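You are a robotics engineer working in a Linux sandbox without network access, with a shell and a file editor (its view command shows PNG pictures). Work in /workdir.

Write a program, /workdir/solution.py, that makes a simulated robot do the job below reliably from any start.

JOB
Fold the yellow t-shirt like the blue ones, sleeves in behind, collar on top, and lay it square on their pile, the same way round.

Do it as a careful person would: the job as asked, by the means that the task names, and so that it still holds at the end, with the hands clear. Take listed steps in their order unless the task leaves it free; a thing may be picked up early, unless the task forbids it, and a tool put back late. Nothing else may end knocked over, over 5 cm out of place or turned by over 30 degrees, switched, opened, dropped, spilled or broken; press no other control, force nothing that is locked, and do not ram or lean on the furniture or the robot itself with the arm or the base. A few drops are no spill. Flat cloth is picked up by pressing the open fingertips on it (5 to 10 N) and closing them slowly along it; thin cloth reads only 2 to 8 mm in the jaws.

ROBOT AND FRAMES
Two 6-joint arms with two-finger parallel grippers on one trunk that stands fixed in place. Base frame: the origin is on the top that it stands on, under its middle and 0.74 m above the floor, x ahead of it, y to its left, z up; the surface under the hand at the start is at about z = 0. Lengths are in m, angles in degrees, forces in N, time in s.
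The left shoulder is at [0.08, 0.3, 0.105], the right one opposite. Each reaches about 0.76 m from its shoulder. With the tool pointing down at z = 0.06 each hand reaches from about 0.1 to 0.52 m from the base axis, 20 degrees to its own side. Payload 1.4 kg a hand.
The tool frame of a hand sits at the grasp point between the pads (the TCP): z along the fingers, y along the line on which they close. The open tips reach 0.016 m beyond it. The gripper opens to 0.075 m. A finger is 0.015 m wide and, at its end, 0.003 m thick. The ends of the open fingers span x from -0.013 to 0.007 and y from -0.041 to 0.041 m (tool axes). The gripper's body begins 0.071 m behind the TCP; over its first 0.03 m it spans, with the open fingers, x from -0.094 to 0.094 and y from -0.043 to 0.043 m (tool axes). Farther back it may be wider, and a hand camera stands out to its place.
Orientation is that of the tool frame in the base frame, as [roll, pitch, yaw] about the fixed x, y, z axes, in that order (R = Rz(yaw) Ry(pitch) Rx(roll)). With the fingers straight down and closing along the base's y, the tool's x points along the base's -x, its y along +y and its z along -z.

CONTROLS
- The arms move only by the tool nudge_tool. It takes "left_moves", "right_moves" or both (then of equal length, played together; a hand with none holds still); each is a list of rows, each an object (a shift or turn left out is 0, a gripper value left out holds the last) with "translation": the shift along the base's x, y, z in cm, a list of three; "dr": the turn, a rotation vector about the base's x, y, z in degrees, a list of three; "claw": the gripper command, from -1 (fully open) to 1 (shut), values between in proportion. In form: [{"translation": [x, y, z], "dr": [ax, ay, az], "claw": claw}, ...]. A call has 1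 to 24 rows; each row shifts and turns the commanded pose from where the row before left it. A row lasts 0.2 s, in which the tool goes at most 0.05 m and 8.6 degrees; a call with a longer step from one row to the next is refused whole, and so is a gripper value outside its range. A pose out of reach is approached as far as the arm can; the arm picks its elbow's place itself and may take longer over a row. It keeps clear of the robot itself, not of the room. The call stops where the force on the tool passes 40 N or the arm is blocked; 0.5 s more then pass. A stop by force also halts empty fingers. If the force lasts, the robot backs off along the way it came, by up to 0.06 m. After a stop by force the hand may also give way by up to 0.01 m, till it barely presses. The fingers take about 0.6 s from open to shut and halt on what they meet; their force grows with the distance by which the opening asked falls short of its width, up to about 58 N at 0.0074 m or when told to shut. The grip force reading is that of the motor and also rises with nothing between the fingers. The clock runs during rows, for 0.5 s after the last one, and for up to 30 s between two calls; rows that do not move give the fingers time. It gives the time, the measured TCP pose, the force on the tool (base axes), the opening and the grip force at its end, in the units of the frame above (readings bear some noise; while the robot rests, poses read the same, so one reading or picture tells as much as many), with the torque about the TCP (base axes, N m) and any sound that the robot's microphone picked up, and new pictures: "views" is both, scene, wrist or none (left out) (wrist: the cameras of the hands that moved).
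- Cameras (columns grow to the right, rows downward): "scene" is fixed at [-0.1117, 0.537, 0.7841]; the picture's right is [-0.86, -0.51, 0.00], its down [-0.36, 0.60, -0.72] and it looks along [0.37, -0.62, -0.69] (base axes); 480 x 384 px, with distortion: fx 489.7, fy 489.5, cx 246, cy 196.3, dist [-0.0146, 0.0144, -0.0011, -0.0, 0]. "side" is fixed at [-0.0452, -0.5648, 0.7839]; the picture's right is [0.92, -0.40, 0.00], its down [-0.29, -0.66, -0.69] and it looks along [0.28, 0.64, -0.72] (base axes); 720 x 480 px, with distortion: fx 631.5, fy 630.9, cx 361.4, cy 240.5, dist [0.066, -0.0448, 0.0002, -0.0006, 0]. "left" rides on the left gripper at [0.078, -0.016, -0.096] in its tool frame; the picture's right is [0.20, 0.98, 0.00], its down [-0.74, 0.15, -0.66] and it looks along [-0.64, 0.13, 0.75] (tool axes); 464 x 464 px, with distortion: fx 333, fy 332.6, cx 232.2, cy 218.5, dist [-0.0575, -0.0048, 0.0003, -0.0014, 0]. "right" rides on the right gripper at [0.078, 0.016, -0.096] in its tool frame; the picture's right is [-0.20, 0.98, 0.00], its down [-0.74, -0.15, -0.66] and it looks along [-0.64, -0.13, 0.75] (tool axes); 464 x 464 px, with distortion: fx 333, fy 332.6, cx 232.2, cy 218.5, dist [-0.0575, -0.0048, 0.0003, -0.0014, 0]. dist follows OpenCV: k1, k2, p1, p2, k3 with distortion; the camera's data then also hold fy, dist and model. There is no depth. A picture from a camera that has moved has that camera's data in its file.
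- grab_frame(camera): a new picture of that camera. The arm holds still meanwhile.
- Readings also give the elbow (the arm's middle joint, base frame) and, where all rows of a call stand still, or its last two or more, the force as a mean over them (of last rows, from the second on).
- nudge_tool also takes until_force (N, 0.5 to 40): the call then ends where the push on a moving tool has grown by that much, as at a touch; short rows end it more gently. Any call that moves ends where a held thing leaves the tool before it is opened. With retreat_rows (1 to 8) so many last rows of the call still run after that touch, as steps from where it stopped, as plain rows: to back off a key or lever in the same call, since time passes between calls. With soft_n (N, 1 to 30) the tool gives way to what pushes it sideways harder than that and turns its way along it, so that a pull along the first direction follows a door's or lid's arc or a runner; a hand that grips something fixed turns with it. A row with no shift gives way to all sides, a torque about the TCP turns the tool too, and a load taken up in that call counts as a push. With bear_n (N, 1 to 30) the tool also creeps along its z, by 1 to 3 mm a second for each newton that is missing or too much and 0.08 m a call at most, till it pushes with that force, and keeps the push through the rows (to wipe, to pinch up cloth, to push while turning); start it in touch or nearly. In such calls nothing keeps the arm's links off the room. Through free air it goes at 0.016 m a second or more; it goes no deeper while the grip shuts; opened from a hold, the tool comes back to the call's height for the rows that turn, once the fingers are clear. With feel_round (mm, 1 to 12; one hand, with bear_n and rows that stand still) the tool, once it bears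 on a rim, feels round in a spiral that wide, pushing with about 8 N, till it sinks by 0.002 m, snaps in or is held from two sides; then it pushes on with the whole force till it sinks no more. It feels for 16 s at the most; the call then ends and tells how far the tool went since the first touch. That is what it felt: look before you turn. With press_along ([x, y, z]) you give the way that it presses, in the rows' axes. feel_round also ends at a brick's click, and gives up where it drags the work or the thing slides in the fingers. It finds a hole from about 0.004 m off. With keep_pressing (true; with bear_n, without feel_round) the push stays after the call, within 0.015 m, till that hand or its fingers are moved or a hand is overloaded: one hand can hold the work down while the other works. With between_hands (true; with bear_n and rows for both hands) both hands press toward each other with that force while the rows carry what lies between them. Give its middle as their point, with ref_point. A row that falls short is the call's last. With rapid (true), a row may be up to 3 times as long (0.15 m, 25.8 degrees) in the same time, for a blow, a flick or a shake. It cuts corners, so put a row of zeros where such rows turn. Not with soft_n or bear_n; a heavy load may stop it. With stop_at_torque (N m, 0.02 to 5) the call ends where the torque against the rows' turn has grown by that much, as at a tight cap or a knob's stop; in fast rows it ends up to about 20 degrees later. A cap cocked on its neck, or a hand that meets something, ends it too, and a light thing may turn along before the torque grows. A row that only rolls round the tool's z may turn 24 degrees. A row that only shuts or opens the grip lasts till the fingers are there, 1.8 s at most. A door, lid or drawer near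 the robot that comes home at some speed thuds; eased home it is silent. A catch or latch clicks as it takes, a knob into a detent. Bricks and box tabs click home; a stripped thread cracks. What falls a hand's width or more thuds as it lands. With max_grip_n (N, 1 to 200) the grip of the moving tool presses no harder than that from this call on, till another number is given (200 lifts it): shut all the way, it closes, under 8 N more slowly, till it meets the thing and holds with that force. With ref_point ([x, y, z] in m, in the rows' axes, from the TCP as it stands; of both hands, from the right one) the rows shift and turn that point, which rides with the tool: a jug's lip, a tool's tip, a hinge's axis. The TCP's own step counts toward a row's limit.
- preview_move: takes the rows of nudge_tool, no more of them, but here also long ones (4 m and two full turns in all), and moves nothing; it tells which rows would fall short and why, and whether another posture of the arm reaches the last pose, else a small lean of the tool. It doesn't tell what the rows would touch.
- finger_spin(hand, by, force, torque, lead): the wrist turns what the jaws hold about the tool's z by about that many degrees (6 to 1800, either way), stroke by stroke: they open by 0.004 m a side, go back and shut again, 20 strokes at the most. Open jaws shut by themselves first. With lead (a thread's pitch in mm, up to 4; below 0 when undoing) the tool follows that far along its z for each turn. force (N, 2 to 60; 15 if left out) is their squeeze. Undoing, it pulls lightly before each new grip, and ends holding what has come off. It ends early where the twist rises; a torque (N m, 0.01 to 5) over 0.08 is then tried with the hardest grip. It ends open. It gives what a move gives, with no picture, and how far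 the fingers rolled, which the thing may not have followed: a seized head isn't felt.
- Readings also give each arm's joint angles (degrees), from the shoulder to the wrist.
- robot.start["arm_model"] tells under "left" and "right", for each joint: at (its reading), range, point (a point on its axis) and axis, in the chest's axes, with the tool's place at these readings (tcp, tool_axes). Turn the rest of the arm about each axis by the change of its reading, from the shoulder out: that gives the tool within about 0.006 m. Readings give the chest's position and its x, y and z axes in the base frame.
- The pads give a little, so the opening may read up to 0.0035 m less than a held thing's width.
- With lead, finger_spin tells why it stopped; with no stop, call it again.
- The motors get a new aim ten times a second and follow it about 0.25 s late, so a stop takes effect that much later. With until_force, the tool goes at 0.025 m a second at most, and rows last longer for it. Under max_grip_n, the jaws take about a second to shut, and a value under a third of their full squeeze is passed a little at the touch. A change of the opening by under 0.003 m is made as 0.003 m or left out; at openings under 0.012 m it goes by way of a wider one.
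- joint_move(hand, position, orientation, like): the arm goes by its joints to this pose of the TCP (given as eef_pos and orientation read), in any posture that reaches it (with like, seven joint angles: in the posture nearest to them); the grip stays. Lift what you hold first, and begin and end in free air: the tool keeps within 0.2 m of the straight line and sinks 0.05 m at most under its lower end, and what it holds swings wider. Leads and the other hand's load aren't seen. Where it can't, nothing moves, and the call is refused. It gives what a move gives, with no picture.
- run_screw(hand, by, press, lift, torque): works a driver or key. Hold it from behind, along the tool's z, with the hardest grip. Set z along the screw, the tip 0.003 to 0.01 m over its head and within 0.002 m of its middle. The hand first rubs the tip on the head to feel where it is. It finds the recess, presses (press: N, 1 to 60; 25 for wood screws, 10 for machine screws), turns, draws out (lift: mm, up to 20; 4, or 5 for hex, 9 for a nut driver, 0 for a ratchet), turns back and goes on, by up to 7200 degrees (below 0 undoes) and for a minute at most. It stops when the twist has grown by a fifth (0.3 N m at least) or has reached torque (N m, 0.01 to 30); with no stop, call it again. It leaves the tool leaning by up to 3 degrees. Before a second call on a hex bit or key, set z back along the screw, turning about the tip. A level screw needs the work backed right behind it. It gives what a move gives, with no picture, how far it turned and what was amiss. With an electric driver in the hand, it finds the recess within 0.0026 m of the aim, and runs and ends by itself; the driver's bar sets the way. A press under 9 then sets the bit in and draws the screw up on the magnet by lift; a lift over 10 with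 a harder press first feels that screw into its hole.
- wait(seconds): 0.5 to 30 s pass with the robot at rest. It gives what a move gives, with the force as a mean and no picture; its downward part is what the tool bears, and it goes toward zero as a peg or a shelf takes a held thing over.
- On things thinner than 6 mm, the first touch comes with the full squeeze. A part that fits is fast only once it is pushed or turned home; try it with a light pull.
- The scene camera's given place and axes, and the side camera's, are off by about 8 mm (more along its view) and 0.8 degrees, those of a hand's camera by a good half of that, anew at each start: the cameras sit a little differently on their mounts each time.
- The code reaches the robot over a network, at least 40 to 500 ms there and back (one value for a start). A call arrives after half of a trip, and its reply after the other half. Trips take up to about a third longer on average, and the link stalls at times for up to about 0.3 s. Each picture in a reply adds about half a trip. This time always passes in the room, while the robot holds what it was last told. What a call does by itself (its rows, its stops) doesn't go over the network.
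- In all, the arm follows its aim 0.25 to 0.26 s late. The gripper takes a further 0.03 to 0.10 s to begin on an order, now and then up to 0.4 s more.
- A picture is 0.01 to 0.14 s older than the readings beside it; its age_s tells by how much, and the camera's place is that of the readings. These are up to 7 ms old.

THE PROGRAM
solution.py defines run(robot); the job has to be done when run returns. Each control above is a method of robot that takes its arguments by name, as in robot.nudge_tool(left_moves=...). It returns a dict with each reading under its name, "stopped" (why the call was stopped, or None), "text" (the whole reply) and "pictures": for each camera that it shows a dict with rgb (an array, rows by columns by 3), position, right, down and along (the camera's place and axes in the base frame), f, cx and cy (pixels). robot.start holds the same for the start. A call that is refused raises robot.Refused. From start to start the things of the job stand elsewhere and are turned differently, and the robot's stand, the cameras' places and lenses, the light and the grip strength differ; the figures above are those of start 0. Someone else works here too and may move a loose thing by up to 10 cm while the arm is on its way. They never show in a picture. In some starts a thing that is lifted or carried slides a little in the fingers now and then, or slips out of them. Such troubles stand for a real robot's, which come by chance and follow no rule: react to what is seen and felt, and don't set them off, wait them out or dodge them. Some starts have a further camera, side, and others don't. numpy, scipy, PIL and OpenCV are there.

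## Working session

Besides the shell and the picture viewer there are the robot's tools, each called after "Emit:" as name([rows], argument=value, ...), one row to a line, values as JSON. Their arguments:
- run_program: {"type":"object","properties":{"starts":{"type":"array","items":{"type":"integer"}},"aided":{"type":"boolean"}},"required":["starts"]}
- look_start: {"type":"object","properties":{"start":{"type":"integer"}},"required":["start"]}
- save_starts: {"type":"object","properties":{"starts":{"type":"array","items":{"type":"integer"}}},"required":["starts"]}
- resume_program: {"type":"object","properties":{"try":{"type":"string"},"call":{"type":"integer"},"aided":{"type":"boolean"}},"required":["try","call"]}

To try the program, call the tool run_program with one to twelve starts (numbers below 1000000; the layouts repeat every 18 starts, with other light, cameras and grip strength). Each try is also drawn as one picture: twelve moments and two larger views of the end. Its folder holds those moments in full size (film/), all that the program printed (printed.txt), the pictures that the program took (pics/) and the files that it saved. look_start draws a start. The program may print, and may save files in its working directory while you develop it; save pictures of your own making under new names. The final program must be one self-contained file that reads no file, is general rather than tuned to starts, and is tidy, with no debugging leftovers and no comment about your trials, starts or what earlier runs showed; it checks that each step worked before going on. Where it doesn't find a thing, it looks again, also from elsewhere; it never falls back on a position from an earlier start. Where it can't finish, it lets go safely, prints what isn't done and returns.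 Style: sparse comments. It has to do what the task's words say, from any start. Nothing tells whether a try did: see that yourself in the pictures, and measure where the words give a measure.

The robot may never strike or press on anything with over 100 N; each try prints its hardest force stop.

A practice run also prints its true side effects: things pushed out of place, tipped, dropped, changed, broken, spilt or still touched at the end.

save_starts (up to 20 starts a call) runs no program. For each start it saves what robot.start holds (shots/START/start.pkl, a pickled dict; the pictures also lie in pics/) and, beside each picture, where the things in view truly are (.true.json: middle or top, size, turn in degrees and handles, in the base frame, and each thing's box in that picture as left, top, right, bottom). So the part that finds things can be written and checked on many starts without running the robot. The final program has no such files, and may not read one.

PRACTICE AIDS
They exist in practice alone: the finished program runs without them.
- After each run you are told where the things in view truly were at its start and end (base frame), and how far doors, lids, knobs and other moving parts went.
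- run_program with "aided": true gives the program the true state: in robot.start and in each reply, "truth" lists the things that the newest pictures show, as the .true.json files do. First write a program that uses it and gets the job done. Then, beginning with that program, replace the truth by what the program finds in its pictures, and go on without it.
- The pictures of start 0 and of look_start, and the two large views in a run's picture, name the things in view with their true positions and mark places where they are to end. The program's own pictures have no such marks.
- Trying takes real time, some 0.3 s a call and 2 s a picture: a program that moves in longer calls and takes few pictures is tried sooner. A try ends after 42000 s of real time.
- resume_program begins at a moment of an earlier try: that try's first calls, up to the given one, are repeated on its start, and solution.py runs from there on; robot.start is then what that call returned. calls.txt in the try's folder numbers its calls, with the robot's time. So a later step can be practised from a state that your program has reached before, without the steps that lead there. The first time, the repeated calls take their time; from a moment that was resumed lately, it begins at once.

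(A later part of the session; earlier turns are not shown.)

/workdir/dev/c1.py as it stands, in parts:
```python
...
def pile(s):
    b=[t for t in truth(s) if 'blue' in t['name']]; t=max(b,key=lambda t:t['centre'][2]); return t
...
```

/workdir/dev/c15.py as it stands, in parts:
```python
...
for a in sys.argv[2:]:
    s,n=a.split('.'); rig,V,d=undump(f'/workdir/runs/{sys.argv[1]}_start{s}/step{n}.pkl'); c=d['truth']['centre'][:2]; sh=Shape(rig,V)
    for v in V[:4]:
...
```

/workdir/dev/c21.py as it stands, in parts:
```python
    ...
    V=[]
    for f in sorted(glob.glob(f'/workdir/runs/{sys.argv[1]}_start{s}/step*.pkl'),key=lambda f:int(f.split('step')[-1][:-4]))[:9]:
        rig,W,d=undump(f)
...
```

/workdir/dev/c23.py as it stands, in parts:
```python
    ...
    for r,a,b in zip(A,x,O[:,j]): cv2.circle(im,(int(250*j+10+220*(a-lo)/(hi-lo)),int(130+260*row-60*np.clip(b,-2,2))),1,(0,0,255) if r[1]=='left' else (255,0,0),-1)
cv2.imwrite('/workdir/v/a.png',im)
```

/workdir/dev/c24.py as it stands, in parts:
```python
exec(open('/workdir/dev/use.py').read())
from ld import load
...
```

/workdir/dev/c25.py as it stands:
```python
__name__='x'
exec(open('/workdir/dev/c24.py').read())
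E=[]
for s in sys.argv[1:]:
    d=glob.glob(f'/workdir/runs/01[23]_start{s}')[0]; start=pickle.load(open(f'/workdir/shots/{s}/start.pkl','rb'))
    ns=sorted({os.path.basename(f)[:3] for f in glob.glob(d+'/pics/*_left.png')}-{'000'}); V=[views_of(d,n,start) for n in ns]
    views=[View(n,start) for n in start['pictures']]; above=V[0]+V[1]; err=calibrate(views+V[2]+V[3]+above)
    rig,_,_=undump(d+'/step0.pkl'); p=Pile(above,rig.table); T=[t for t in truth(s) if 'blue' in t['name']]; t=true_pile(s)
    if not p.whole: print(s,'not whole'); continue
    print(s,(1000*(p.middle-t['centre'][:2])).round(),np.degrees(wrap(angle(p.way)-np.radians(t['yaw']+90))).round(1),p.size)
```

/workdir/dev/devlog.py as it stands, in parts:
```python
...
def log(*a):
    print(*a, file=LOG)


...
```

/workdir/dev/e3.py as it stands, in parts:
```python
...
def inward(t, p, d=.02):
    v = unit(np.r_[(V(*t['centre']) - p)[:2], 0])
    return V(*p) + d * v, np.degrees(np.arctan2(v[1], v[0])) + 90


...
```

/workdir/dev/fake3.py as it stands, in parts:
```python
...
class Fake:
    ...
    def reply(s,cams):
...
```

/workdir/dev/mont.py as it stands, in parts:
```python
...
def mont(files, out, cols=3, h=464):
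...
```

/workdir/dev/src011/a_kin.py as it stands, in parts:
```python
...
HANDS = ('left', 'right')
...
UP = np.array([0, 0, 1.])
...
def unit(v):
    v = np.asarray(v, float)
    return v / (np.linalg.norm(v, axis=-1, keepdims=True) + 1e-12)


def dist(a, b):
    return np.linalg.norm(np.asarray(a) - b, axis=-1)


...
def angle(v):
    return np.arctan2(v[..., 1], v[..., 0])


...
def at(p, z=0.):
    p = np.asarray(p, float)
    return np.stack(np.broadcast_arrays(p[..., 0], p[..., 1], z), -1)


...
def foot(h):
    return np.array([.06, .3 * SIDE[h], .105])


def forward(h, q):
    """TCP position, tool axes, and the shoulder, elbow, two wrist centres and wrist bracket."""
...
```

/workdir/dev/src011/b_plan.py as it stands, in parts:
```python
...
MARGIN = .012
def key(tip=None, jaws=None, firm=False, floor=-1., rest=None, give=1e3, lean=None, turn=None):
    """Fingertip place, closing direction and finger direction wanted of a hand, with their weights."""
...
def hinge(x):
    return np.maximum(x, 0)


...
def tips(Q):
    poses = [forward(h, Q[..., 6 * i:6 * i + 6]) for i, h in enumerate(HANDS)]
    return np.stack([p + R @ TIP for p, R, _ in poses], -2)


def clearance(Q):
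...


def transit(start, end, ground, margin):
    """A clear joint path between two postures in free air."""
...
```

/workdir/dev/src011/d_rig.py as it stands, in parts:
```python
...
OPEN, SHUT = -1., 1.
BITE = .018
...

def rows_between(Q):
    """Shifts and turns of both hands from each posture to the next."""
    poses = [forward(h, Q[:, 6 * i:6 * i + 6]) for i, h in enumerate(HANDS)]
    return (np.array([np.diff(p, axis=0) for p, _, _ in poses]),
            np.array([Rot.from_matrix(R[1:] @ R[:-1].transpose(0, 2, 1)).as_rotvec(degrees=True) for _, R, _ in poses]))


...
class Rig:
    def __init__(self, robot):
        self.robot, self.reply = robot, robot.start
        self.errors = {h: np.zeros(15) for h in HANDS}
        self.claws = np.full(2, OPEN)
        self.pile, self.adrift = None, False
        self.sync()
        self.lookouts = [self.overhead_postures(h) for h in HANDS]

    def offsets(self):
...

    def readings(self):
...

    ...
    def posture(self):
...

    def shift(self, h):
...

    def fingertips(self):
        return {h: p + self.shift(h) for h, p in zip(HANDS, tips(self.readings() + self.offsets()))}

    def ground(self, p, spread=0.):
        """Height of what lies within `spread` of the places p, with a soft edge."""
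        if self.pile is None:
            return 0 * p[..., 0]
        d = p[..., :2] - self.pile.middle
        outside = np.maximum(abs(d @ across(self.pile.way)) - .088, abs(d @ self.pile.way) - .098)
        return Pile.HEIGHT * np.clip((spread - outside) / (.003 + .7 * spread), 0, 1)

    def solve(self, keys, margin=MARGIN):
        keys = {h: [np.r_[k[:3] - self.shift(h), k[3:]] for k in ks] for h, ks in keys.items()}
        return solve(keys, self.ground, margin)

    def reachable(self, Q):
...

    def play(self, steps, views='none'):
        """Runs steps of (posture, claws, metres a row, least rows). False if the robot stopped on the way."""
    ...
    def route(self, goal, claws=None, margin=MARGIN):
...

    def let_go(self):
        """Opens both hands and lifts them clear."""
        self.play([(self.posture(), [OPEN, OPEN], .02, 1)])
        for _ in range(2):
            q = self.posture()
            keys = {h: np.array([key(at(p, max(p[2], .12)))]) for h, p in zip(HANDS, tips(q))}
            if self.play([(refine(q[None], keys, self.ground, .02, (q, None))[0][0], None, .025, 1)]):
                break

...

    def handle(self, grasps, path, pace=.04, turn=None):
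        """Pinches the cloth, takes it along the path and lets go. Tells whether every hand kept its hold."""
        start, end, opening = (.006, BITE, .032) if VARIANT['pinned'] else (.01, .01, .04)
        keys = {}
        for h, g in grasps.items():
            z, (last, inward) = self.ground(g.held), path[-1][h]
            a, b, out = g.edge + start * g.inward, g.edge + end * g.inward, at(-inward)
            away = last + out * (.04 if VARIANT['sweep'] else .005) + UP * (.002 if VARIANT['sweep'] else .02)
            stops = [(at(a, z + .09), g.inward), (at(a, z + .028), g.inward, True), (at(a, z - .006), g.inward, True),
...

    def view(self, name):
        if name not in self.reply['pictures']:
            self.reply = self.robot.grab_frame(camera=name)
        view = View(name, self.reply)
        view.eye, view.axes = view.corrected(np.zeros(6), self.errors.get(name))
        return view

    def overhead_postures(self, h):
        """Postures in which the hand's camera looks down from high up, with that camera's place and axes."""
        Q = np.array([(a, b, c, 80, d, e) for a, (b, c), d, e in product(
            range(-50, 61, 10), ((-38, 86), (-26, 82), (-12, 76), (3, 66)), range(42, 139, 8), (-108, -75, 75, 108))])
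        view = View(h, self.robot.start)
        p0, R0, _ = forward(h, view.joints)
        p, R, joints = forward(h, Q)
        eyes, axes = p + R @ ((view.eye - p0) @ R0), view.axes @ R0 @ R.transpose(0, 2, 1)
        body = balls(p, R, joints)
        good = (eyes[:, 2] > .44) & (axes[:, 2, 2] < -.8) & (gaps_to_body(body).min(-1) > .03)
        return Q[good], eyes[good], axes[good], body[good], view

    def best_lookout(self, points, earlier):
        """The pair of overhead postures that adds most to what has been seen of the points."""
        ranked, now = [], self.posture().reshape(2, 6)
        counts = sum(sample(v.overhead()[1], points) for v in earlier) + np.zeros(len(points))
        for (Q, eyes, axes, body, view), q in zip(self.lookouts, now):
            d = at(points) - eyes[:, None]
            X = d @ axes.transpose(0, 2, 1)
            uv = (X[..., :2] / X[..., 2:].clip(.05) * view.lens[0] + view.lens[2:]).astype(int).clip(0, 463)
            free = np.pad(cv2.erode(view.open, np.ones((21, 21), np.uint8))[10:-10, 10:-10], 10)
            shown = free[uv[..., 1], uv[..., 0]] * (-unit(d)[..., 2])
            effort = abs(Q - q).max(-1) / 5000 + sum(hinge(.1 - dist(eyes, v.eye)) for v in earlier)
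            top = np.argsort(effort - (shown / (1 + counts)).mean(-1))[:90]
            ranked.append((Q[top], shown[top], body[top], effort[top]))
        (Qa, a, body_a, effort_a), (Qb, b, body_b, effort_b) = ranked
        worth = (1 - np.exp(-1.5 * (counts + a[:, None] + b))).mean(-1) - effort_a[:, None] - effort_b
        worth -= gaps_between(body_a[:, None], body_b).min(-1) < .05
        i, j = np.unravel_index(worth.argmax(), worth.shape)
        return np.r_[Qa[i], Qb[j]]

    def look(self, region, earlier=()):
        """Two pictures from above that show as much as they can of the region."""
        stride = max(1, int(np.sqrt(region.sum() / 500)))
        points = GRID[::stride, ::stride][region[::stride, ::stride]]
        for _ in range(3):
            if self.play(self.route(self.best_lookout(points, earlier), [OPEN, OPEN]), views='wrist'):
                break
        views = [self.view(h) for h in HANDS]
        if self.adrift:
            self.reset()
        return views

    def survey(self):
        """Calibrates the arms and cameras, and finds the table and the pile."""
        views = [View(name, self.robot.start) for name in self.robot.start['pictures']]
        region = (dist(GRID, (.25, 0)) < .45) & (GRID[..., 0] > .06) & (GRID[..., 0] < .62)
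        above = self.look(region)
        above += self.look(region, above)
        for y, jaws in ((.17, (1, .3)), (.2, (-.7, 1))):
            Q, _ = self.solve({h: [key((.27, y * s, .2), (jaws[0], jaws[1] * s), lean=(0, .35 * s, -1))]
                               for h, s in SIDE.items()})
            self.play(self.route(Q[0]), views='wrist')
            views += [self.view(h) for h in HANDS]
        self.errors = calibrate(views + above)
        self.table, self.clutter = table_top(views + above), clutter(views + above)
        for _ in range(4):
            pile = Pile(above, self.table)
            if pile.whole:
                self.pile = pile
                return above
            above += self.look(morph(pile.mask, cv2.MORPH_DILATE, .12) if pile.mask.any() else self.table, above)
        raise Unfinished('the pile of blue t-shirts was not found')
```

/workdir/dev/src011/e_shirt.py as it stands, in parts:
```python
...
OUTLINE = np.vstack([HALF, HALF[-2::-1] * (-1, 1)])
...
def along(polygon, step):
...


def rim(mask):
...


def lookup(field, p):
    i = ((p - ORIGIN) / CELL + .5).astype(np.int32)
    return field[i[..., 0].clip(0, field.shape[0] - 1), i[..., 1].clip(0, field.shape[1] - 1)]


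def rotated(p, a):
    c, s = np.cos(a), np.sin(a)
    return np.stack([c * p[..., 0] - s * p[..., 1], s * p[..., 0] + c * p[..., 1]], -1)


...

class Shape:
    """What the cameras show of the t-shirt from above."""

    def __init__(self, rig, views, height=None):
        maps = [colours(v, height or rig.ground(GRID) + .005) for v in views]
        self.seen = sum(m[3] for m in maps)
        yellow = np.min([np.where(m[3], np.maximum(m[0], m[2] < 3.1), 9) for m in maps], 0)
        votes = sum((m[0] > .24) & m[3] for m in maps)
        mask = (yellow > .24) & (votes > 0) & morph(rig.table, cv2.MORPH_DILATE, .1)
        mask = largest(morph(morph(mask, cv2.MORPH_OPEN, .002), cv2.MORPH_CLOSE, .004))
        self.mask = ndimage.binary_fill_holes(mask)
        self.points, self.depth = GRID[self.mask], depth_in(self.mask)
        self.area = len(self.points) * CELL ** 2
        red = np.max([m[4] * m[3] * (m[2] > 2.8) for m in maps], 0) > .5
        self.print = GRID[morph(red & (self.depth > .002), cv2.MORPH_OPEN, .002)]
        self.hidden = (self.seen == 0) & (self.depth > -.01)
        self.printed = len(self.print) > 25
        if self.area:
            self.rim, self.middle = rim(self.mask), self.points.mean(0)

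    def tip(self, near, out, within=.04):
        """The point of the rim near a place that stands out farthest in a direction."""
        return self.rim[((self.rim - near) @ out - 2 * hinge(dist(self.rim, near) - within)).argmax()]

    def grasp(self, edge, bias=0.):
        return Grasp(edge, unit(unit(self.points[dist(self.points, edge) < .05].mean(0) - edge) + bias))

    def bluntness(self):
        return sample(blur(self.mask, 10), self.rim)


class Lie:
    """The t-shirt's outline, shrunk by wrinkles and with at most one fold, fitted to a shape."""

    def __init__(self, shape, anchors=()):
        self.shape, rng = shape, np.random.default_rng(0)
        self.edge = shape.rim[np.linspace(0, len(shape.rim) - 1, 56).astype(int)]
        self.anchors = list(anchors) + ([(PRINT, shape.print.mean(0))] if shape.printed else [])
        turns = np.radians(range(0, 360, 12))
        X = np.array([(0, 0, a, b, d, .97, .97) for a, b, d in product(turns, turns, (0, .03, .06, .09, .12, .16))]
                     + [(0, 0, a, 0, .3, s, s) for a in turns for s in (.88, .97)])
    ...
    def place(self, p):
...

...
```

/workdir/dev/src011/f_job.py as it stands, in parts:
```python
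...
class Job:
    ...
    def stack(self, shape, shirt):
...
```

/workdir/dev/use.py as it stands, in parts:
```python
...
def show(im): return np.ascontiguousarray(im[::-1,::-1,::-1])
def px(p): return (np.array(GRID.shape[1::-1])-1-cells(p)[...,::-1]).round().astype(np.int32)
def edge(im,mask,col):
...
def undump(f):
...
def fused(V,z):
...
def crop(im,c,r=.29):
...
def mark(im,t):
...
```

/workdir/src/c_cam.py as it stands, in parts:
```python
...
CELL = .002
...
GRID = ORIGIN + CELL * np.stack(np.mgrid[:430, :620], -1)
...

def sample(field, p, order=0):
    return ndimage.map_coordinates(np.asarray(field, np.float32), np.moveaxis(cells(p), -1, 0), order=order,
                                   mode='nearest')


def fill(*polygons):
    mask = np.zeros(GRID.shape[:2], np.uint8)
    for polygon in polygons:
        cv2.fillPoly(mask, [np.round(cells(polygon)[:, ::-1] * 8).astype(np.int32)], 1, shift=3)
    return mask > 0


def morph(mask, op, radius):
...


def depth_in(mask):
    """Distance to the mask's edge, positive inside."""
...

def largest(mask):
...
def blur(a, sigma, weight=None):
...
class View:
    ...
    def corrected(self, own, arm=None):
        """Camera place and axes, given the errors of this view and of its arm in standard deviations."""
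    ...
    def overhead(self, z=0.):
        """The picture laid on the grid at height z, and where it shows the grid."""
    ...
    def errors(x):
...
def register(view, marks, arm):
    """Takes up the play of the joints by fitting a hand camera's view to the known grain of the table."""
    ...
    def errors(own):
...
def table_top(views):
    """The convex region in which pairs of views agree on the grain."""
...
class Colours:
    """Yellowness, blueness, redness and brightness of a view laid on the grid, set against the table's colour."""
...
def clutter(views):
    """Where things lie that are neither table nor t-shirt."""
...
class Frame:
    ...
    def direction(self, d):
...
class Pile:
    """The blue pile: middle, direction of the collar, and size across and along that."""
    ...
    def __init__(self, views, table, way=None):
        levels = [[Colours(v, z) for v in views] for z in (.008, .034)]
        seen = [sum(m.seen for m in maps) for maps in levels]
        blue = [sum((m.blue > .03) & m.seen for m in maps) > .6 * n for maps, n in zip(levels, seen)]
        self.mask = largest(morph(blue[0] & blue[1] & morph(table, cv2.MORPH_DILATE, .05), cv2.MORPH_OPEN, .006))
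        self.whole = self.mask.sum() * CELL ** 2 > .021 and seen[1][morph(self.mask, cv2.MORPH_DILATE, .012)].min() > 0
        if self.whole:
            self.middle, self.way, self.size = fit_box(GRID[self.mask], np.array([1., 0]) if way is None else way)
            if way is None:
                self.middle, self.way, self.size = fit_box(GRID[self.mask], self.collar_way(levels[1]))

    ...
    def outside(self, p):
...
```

```bash
cd /workdir; sed -i 's/for z in (.008, .034)/for z in (.017, .03)/' src/c_cam.py; export OMP_NUM_THREADS=1 OPENBLAS_NUM_THREADS=1; (python3 dev/c25.py 0 2 3 4 5 6 7 8 & python3 dev/c25.py 9 10 11 12 13 15 16 17; wait) | paste - - -
python3 - <<'E'
s=open('/workdir/src/d_rig.py').read()
a=s.index('BITE = '); b=s.index('def rows_between')
s=s[:a]+'''BITE = .025
VARIANT = dict(sweep=1)


class Grasp:
    """A pinch at the cloth's edge, with one finger outside it and one on it."""

    def __init__(self, edge, inward):
        self.edge, self.inward, self.held = edge, inward, edge + BITE * inward


'''+s[b:]
a=s.index('        d = p[..., :2] - self.pile.middle'); b=s.index('    def solve(')
s=s[:a]+'''        return Pile.HEIGHT * np.clip((spread + .008 - self.pile.outside(p)) / (.003 + .7 * spread), 0, 1)

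    def hazard(self, edge, inward):
        """From 0 to 1 as the fingers of a pinch come near the pile's side or near other things."""
        gaps = np.array([self.pile.outside(edge + t * inward) for t in (-.014, .01, .031)])
        astride = np.minimum(hinge(.036 - gaps.min(0)), hinge(gaps[2] + .018)) / .012
        return np.maximum(astride.clip(0, 1), lookup(self.clutter, edge))

'''+s[b:]
a=s.index('    def handle('); b=s.index('    def view(')
s=s[:a]+'''    def stops(self, h, grasp, path, deeper, sweep):
        """Places and jaw directions of one hand from above its pinch to above its release, and which must be exact."""
        z, (last, inward) = self.ground(grasp.held), path[-1]
        press = z - np.clip(.05 * dist(grasp.edge, foot(h)[:2]), .01, .02)
        a, b = (grasp.edge + (t + deeper) * grasp.inward for t in (.009, .021 if z else .014))
        out = at(-inward)
        last = at(last, max(last[2], *(self.ground(last + t * out, .02) + .008 for t in (-.02, .02, .06))))
        away = last + .04 * out + .002 * UP if sweep else last + .005 * out + .025 * UP
        pinch = [(at(a, z + .09), 0), (at(a, z + .028), 1), (at(a, press + .004), 1), (at(b, press), 1),
                 (at(b, z + .022), 0)]
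        return ([(p, grasp.inward, firm) for p, firm in pinch] + [(*stop, 0) for stop in path[:-1]]
                + [(last, inward, 1), (last + .004 * out, inward, 1), (away, inward, 0), (away + .09 * UP, inward, 0)])

    def plan(self, grasps, path, deeper=0., sweep=True):
        """Postures for pinching the cloth, taking it along the path and letting go. None if the arms can't."""
        stops = {h: self.stops(h, g, [stop[h] for stop in path], deeper, sweep) for h, g in grasps.items()}
        places = np.array([[stop[0] for stop in hand] for hand in stops.values()])
        apart = places - places[::-1]
        close = len(grasps) == 2 and dist(apart[0, 3], 0) < .18
        keys = {h: [key(*stop, lean=.3 * unit(d) - UP if close else None) for stop, d in zip(stops[h], apart[i])]
                for i, h in enumerate(stops)}
        for margin in (MARGIN, .024):
            Q, cost = self.solve(keys, margin)
            miss = np.max([dist(tips(Q)[:, HANDS.index(h)] + self.shift(h), p) for h, p in zip(stops, places)], 0)
            tilt = max(abs(forward(h, Q[3].reshape(2, 6)[HANDS.index(h)])[1][2, 1]) for h in grasps)
            log('plan', {h: (g.edge, np.degrees(angle(g.inward)).round().item()) for h, g in grasps.items()}, 'margin', margin, 'cost %.0f clear %.3f tilt %.2f' % (cost, clearance(Q), tilt), 'miss', (1000 * miss).round().astype(int))
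            if miss[[2, 3, -4]].max() > .005 or miss.max() > .04 or tilt > .13 or clearance(Q) < 0:
                return None
            if self.reachable(np.vstack([transit(self.posture(), Q[0], self.ground, margin), Q[1:]])):
                return Q, margin
        return None

    def handle(self, hands, Q, margin, pace=.04, turn_back=False):
        """Carries out a plan. Gives the hands that kept their hold to the end, or None if a pinch caught nothing."""
        ready, shut = ([c if h in hands else OPEN for h in HANDS] for c in (-.2, SHUT))
        pinched = (self.play(self.route(Q[0], ready, margin) + [(Q[1], None, .04, 1)], views='wrist')
                   and self.play([(Q[2], None, .015, 1), (Q[3], shut, .01, 5), (Q[3] + .05 * (Q[4] - Q[3]), None, .01, 2),
                                  (Q[4], None, .02, 1)], views='wrist'))
        if not pinched or self.holding(hands) != hands:
            log('MISSED')
            self.let_go()
            return None
        steps = [(q, None, pace, 1) for q in Q[5:-4]]
        steps += [(Q[-4], None, .02, 2), (Q[-3], ready, .01, 3), (Q[-2], None, .014, 1), (Q[-1], None, .04, 1)]
        if self.play(steps):
            return hands
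        log('LOST')
        kept = self.holding(hands)
        done = dist(tips(Q[5:-3]), tips(self.posture())).sum(-1).argmin()
        self.claws = np.where([h in kept for h in HANDS], SHUT, OPEN)
        back = [(q, None, pace, 1) for q in Q[done + 4:3:-1]]
        if not self.play(back if turn_back else steps[done + 1:]) or turn_back:
            self.let_go()
        return kept if kept != hands else ()

    def holding(self, hands):
        return tuple(h for h in hands if .0008 < self.reply[h + '_opening'] < .02)

'''+s[b:]
s=s.replace('''view.corrected(np.zeros(6), self.errors.get(name))
''','''view.corrected(np.zeros(6), self.errors[name])
        if self.marks:
            register(view, self.marks, self.errors[name])
''')
s=s.replace("self.pile, self.adrift = None, False","self.pile, self.marks, self.adrift = None, None, False")
s=s.replace('''    def fingertips(self):
        return {h: p + self.shift(h) for h, p in zip(HANDS, tips(self.readings() + self.offsets()))}

''','')
s=s.replace('''    def let_go(self):''','''    def pose_for_pictures(self, goal):
        return self.play(self.route(goal, [OPEN, OPEN]) + [(goal, None, .01, 2)], views='wrist')

    def let_go(self):''')
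s=s.replace("if self.play(self.route(self.best_lookout(points, earlier), [OPEN, OPEN]), views='wrist'):","if self.pose_for_pictures(self.best_lookout(points, earlier)):")
s=s.replace("            self.play(self.route(Q[0]), views='wrist')\n","            self.pose_for_pictures(Q[0])\n")
s=s.replace('''            range(-50, 61, 10), ((-38, 86), (-26, 82), (-12, 76), (3, 66)), range(42, 139, 8), (-108, -75, 75, 108))])''',
'''            range(-50, 61, 10), ((-38, 86), (-26, 82), (-12, 76), (3, 66), (17, 50)), range(42, 139, 8),
            (-108, -75, 75, 108))])''').replace("eyes[:, 2] > .44","eyes[:, 2] > .42")
s=s.replace('''        self.table, self.clutter = table_top(views + above), clutter(views + above)
''','''        self.marks = [np.concatenate(part) for part in zip(*map(landmarks, above))]
        self.table = table_top(views + above)
        self.clutter = morph(clutter(views + above), cv2.MORPH_DILATE, .03)
''')
open('/workdir/src/d_rig.py','w').write(s)

s=open('/workdir/src/e_shirt.py').read()
lk=s[s.index('def lookup('):s.index('def rotated(')]
s=s.replace(lk,'')
c=open('/workdir/src/c_cam.py').read()
c=c[:c.index('def sample(')]+lk+c[c.index('def fill('):]
open('/workdir/src/c_cam.py','w').write(c)
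d=open('/workdir/src/d_rig.py').read().replace('sample(v.overhead()[1], points)','lookup(v.overhead()[1], points)'); open('/workdir/src/d_rig.py','w').write(d)
a=s.index('class Shape:'); b=s.index('class Lie:')
s=s[:a]+'''class Shape:
    """What the cameras show of the t-shirt from above, and how each point of its rim could be pinched."""

    def __init__(self, rig, views, height=None):
        maps = [Colours(v, height or rig.ground(GRID) + .005) for v in views]
        self.seen = sum(m.seen for m in maps)
        votes = sum((m.yellow > .22) & m.seen for m in maps)
        against = sum((m.yellow <= .22) & (m.light > 3.1) & m.seen for m in maps)
        mask = (votes > 0) & (against <= self.seen // 4) & morph(rig.table, cv2.MORPH_DILATE, .1)
        mask = largest(morph(morph(mask, cv2.MORPH_OPEN, .002), cv2.MORPH_CLOSE, .004))
        self.mask = ndimage.binary_fill_holes(mask)
        self.points, self.depth = GRID[self.mask], depth_in(self.mask)
        self.area = len(self.points) * CELL ** 2
        self.hidden = (self.seen == 0) & (self.depth > -.01)
        red = sum((m.red > .5) & (m.light > 2.8) & m.seen for m in maps) > .3 * self.seen
        self.print = GRID[morph(red & (self.depth > .002), cv2.MORPH_OPEN, .002)]
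        self.printed = len(self.print) > 25
        plain = [m.seen & (self.depth > .012) & (m.yellow > .22) for m in maps]
        shading = sum(abs(blur(m.light, 1.5, k) - blur(m.light, 6, k)) * k for m, k in zip(maps, plain))
        self.wrinkles = shading.sum() / (np.sum(plain) + 1)
        if self.area:
            self.rim, self.middle = rim(self.mask), self.points.mean(0)
            soft = blur(self.mask, 10)
            self.bluntness = lookup(soft, self.rim)
            self.inward = unit(lookup(np.stack(np.gradient(soft), -1), self.rim))
            self.risk = .1 * rig.hazard(self.rim, self.inward)

    def shun(self, places):
        for p in places:
            self.risk += .05 * (dist(self.rim, p) < .025)

    def grasp(self, cost, bias=0.):
        """The pinch at the point of the rim that costs least."""
        i = (cost + self.risk).argmin()
        return Grasp(self.rim[i], unit(self.inward[i] + bias))

    def grasp_tip(self, near, out, within=.04, bias=0.):
        """The pinch near a place at the point that stands out farthest in a direction."""
        return self.grasp(2 * hinge(dist(self.rim, near) - within) - (self.rim - near) @ out, bias)


'''+s[b:]
open('/workdir/src/e_shirt.py','w').write(s)
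E
cat > dev/c26.py <<'E'
exec(open('/workdir/dev/use.py').read())
ims=[]
for a in sys.argv[2:]:
    s,ns=a.split(':'); d=f'/workdir/runs/{sys.argv[1]}_start{s}'; rig,V0,_=undump(d+'/step0.pkl')
    if sys.argv[1]=='011':
        for v in V0: v.eye,v.axes=v.corrected(np.zeros(6),rig.errors[v.name])
        for v in V0[:2]: register(v,[np.concatenate(x) for x in zip(*map(landmarks,V0[2:]))],rig.errors[v.name])
        marks=[np.concatenate(x) for x in zip(*map(landmarks,V0))]
    for n in ns.split(','):
        rig,V,D=undump(d+f'/step{n}.pkl'); t=time.time()
        if sys.argv[1]=='011':
            for v in V: v.eye,v.axes=v.corrected(np.zeros(6),rig.errors[v.name]); register(v,marks,rig.errors[v.name])
        t=time.time()-t; S=Shape(rig,V); L=Lie(S,D['anchors']); im=show(fused(V,rig.ground(GRID)+.005)); edge(im,S.mask,(255,255,255)); mark(im,D['truth'])
        cv2.polylines(im,[px(np.array([L.place(p) for p in along(OUTLINE,.01)]))],True,(0,0,255),1)
        for p in S.rim[S.risk>.05]: cv2.circle(im,tuple(px(p).tolist()),1,(255,0,255),-1)
        im=crop(im,S.middle,.28); cv2.putText(im,'%s.%s a%.3f e%.1f f%.2f w%.0f'%(s,n,S.area,1000*L.error,L.flap,1000*S.wrinkles),(3,12),0,.42,(255,255,255),1); cv2.putText(im,'%.2f %.2f p%d'%(*L.size,len(S.print)),(3,26),0,.42,(255,255,255),1); ims.append(im)
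mont(ims,'/workdir/v/a.png',int(os.environ.get('C',6)),256); print(t)
E
time python3 dev/c26.py 011 16:3 77:4 57:8,9,10 24:4,7,12 119:3 66:7,8 49:4 136:5,8,11 122:4,8 134:6
```

```text
0 [2. 2.] -2.5 [0.155 0.182]	2 [-2. -0.] -1.5 [0.153 0.18 ]	3 [14. -1.] -2.0 [0.152 0.18 ]
4 [6. 0.] -2.0 [0.152 0.178]	5 [-5.  5.] -2.0 [0.154 0.18 ]	6 [ 7. -2.] 2.0 [0.15  0.178]
7 [-8. 10.] -2.0 [0.153 0.178]	8 [0. 5.] -2.0 [0.154 0.178]	9 [ 4. -4.] -2.5 [0.156 0.18 ]
10 [-13.   2.] -3.5 [0.157 0.185]	11 [-5.  2.] -2.0 [0.154 0.177]	12 [ 5. -3.] -2.5 [0.156 0.18 ]
13 [-6. -3.] -2.0 [0.154 0.177]	15 [-1.  9.] -2.0 [0.151 0.179]	16 [-4.  3.] -2.0 [0.154 0.18 ]
17 [ 6. -3.] -3.5 [0.155 0.182]		
0.6179733276367188
real	0m38.398s
user	0m41.471s
sys	0m0.765s
```

```bash
cd /workdir && ls -la src dev | head -100 && wc -l src/*.py
```

```text
dev:
total 232
drwxr-xr-x  3 agent agent 4096 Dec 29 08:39 .
drwxr-xr-x 10 agent agent 4096 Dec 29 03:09 ..
-rw-r--r--  1 agent agent 3447 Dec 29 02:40 arms.py
-rw-r--r--  1 agent agent 1033 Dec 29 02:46 c1.py
-rw-r--r--  1 agent agent 1605 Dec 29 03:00 c10.py
-rw-r--r--  1 agent agent 1456 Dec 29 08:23 c11.py
-rw-r--r--  1 agent agent 3451 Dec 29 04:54 c12.py
-rw-r--r--  1 agent agent 2032 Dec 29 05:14 c13.py
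-rw-r--r--  1 agent agent 2842 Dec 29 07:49 c14.py
-rw-r--r--  1 agent agent  475 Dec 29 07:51 c15.py
-rw-r--r--  1 agent agent 1080 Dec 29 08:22 c16.py
-rw-r--r--  1 agent agent  330 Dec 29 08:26 c17.py
-rw-r--r--  1 agent agent  600 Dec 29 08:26 c18.py
-rw-r--r--  1 agent agent  553 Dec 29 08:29 c19.py
-rw-r--r--  1 agent agent 1600 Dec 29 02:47 c2.py
-rw-r--r--  1 agent agent  716 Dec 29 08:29 c20.py
-rw-r--r--  1 agent agent  771 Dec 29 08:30 c21.py
-rw-r--r--  1 agent agent 2010 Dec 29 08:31 c22.py
-rw-r--r--  1 agent agent  697 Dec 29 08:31 c23.py
-rw-r--r--  1 agent agent 1317 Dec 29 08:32 c24.py
-rw-r--r--  1 agent agent  734 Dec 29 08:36 c25.py
-rw-r--r--  1 agent agent 1366 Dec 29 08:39 c26.py
-rw-r--r--  1 agent agent 1381 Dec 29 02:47 c3.py
-rw-r--r--  1 agent agent 2383 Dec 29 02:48 c4.py
-rw-r--r--  1 agent agent 1803 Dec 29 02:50 c5.py
-rw-r--r--  1 agent agent 2690 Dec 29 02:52 c6.py
-rw-r--r--  1 agent agent 2575 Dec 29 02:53 c7.py
-rw-r--r--  1 agent agent 2106 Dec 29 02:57 c8.py
-rw-r--r--  1 agent agent  849 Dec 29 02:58 c9.py
-rw-r--r--  1 agent agent 1981 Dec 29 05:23 devlog.py
-rw-r--r--  1 agent agent  852 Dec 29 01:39 e1.py
-rw-r--r--  1 agent agent 1276 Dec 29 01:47 e2.py
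-rw-r--r--  1 agent agent 4010 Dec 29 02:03 e3.py
-rw-r--r--  1 agent agent 1907 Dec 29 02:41 e4.py
-rw-r--r--  1 agent agent 2154 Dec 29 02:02 fake.py
-rw-r--r--  1 agent agent 3911 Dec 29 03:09 fake2.py
-rw-r--r--  1 agent agent 7219 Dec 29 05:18 fake3.py
-rw-r--r--  1 agent agent 1026 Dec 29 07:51 fit.py
-rwxr-xr-x  1 agent agent  226 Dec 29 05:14 fk.sh
-rw-r--r--  1 agent agent  916 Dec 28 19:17 kin.py
-rw-r--r--  1 agent agent  289 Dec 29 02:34 ld.py
-rw-r--r--  1 agent agent 5393 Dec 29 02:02 lib.py
-rw-r--r--  1 agent agent  687 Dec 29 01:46 mont.py
-rwxr-xr-x  1 agent agent  346 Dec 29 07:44 ops.sh
-rw-r--r--  1 agent agent 1020 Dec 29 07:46 pin.py
-rw-r--r--  1 agent agent 1077 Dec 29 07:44 sheet.py
drwxr-xr-x  2 agent agent 4096 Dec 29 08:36 src011
-rw-r--r--  1 agent agent  445 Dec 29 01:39 t.py
-rw-r--r--  1 agent agent 2288 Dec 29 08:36 use.py
-rw-r--r--  1 agent agent 1234 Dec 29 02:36 vs.py
-rw-r--r--  1 agent agent 8844 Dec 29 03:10 x1.py
-rw-r--r--  1 agent agent 2333 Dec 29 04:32 x2.py
-rw-r--r--  1 agent agent  753 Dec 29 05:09 x3.py
-rw-r--r--  1 agent agent 2665 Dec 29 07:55 x4.py

src:
total 92
drwxr-xr-x  2 agent agent  4096 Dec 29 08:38 .
drwxr-xr-x 10 agent agent  4096 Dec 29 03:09 ..
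-rw-r--r--  1 agent agent  4829 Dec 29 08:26 a_kin.py
-rw-r--r--  1 agent agent  9552 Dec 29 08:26 b_plan.py
-rw-r--r--  1 agent agent 13689 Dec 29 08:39 c_cam.py
-rw-r--r--  1 agent agent 13514 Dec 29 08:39 d_rig.py
-rw-r--r--  1 agent agent  8194 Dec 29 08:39 e_shirt.py
-rw-r--r--  1 agent agent 17863 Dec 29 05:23 f_job.py
  136 src/a_kin.py
  215 src/b_plan.py
  300 src/c_cam.py
  259 src/d_rig.py
  163 src/e_shirt.py
  337 src/f_job.py
 1410 total
```

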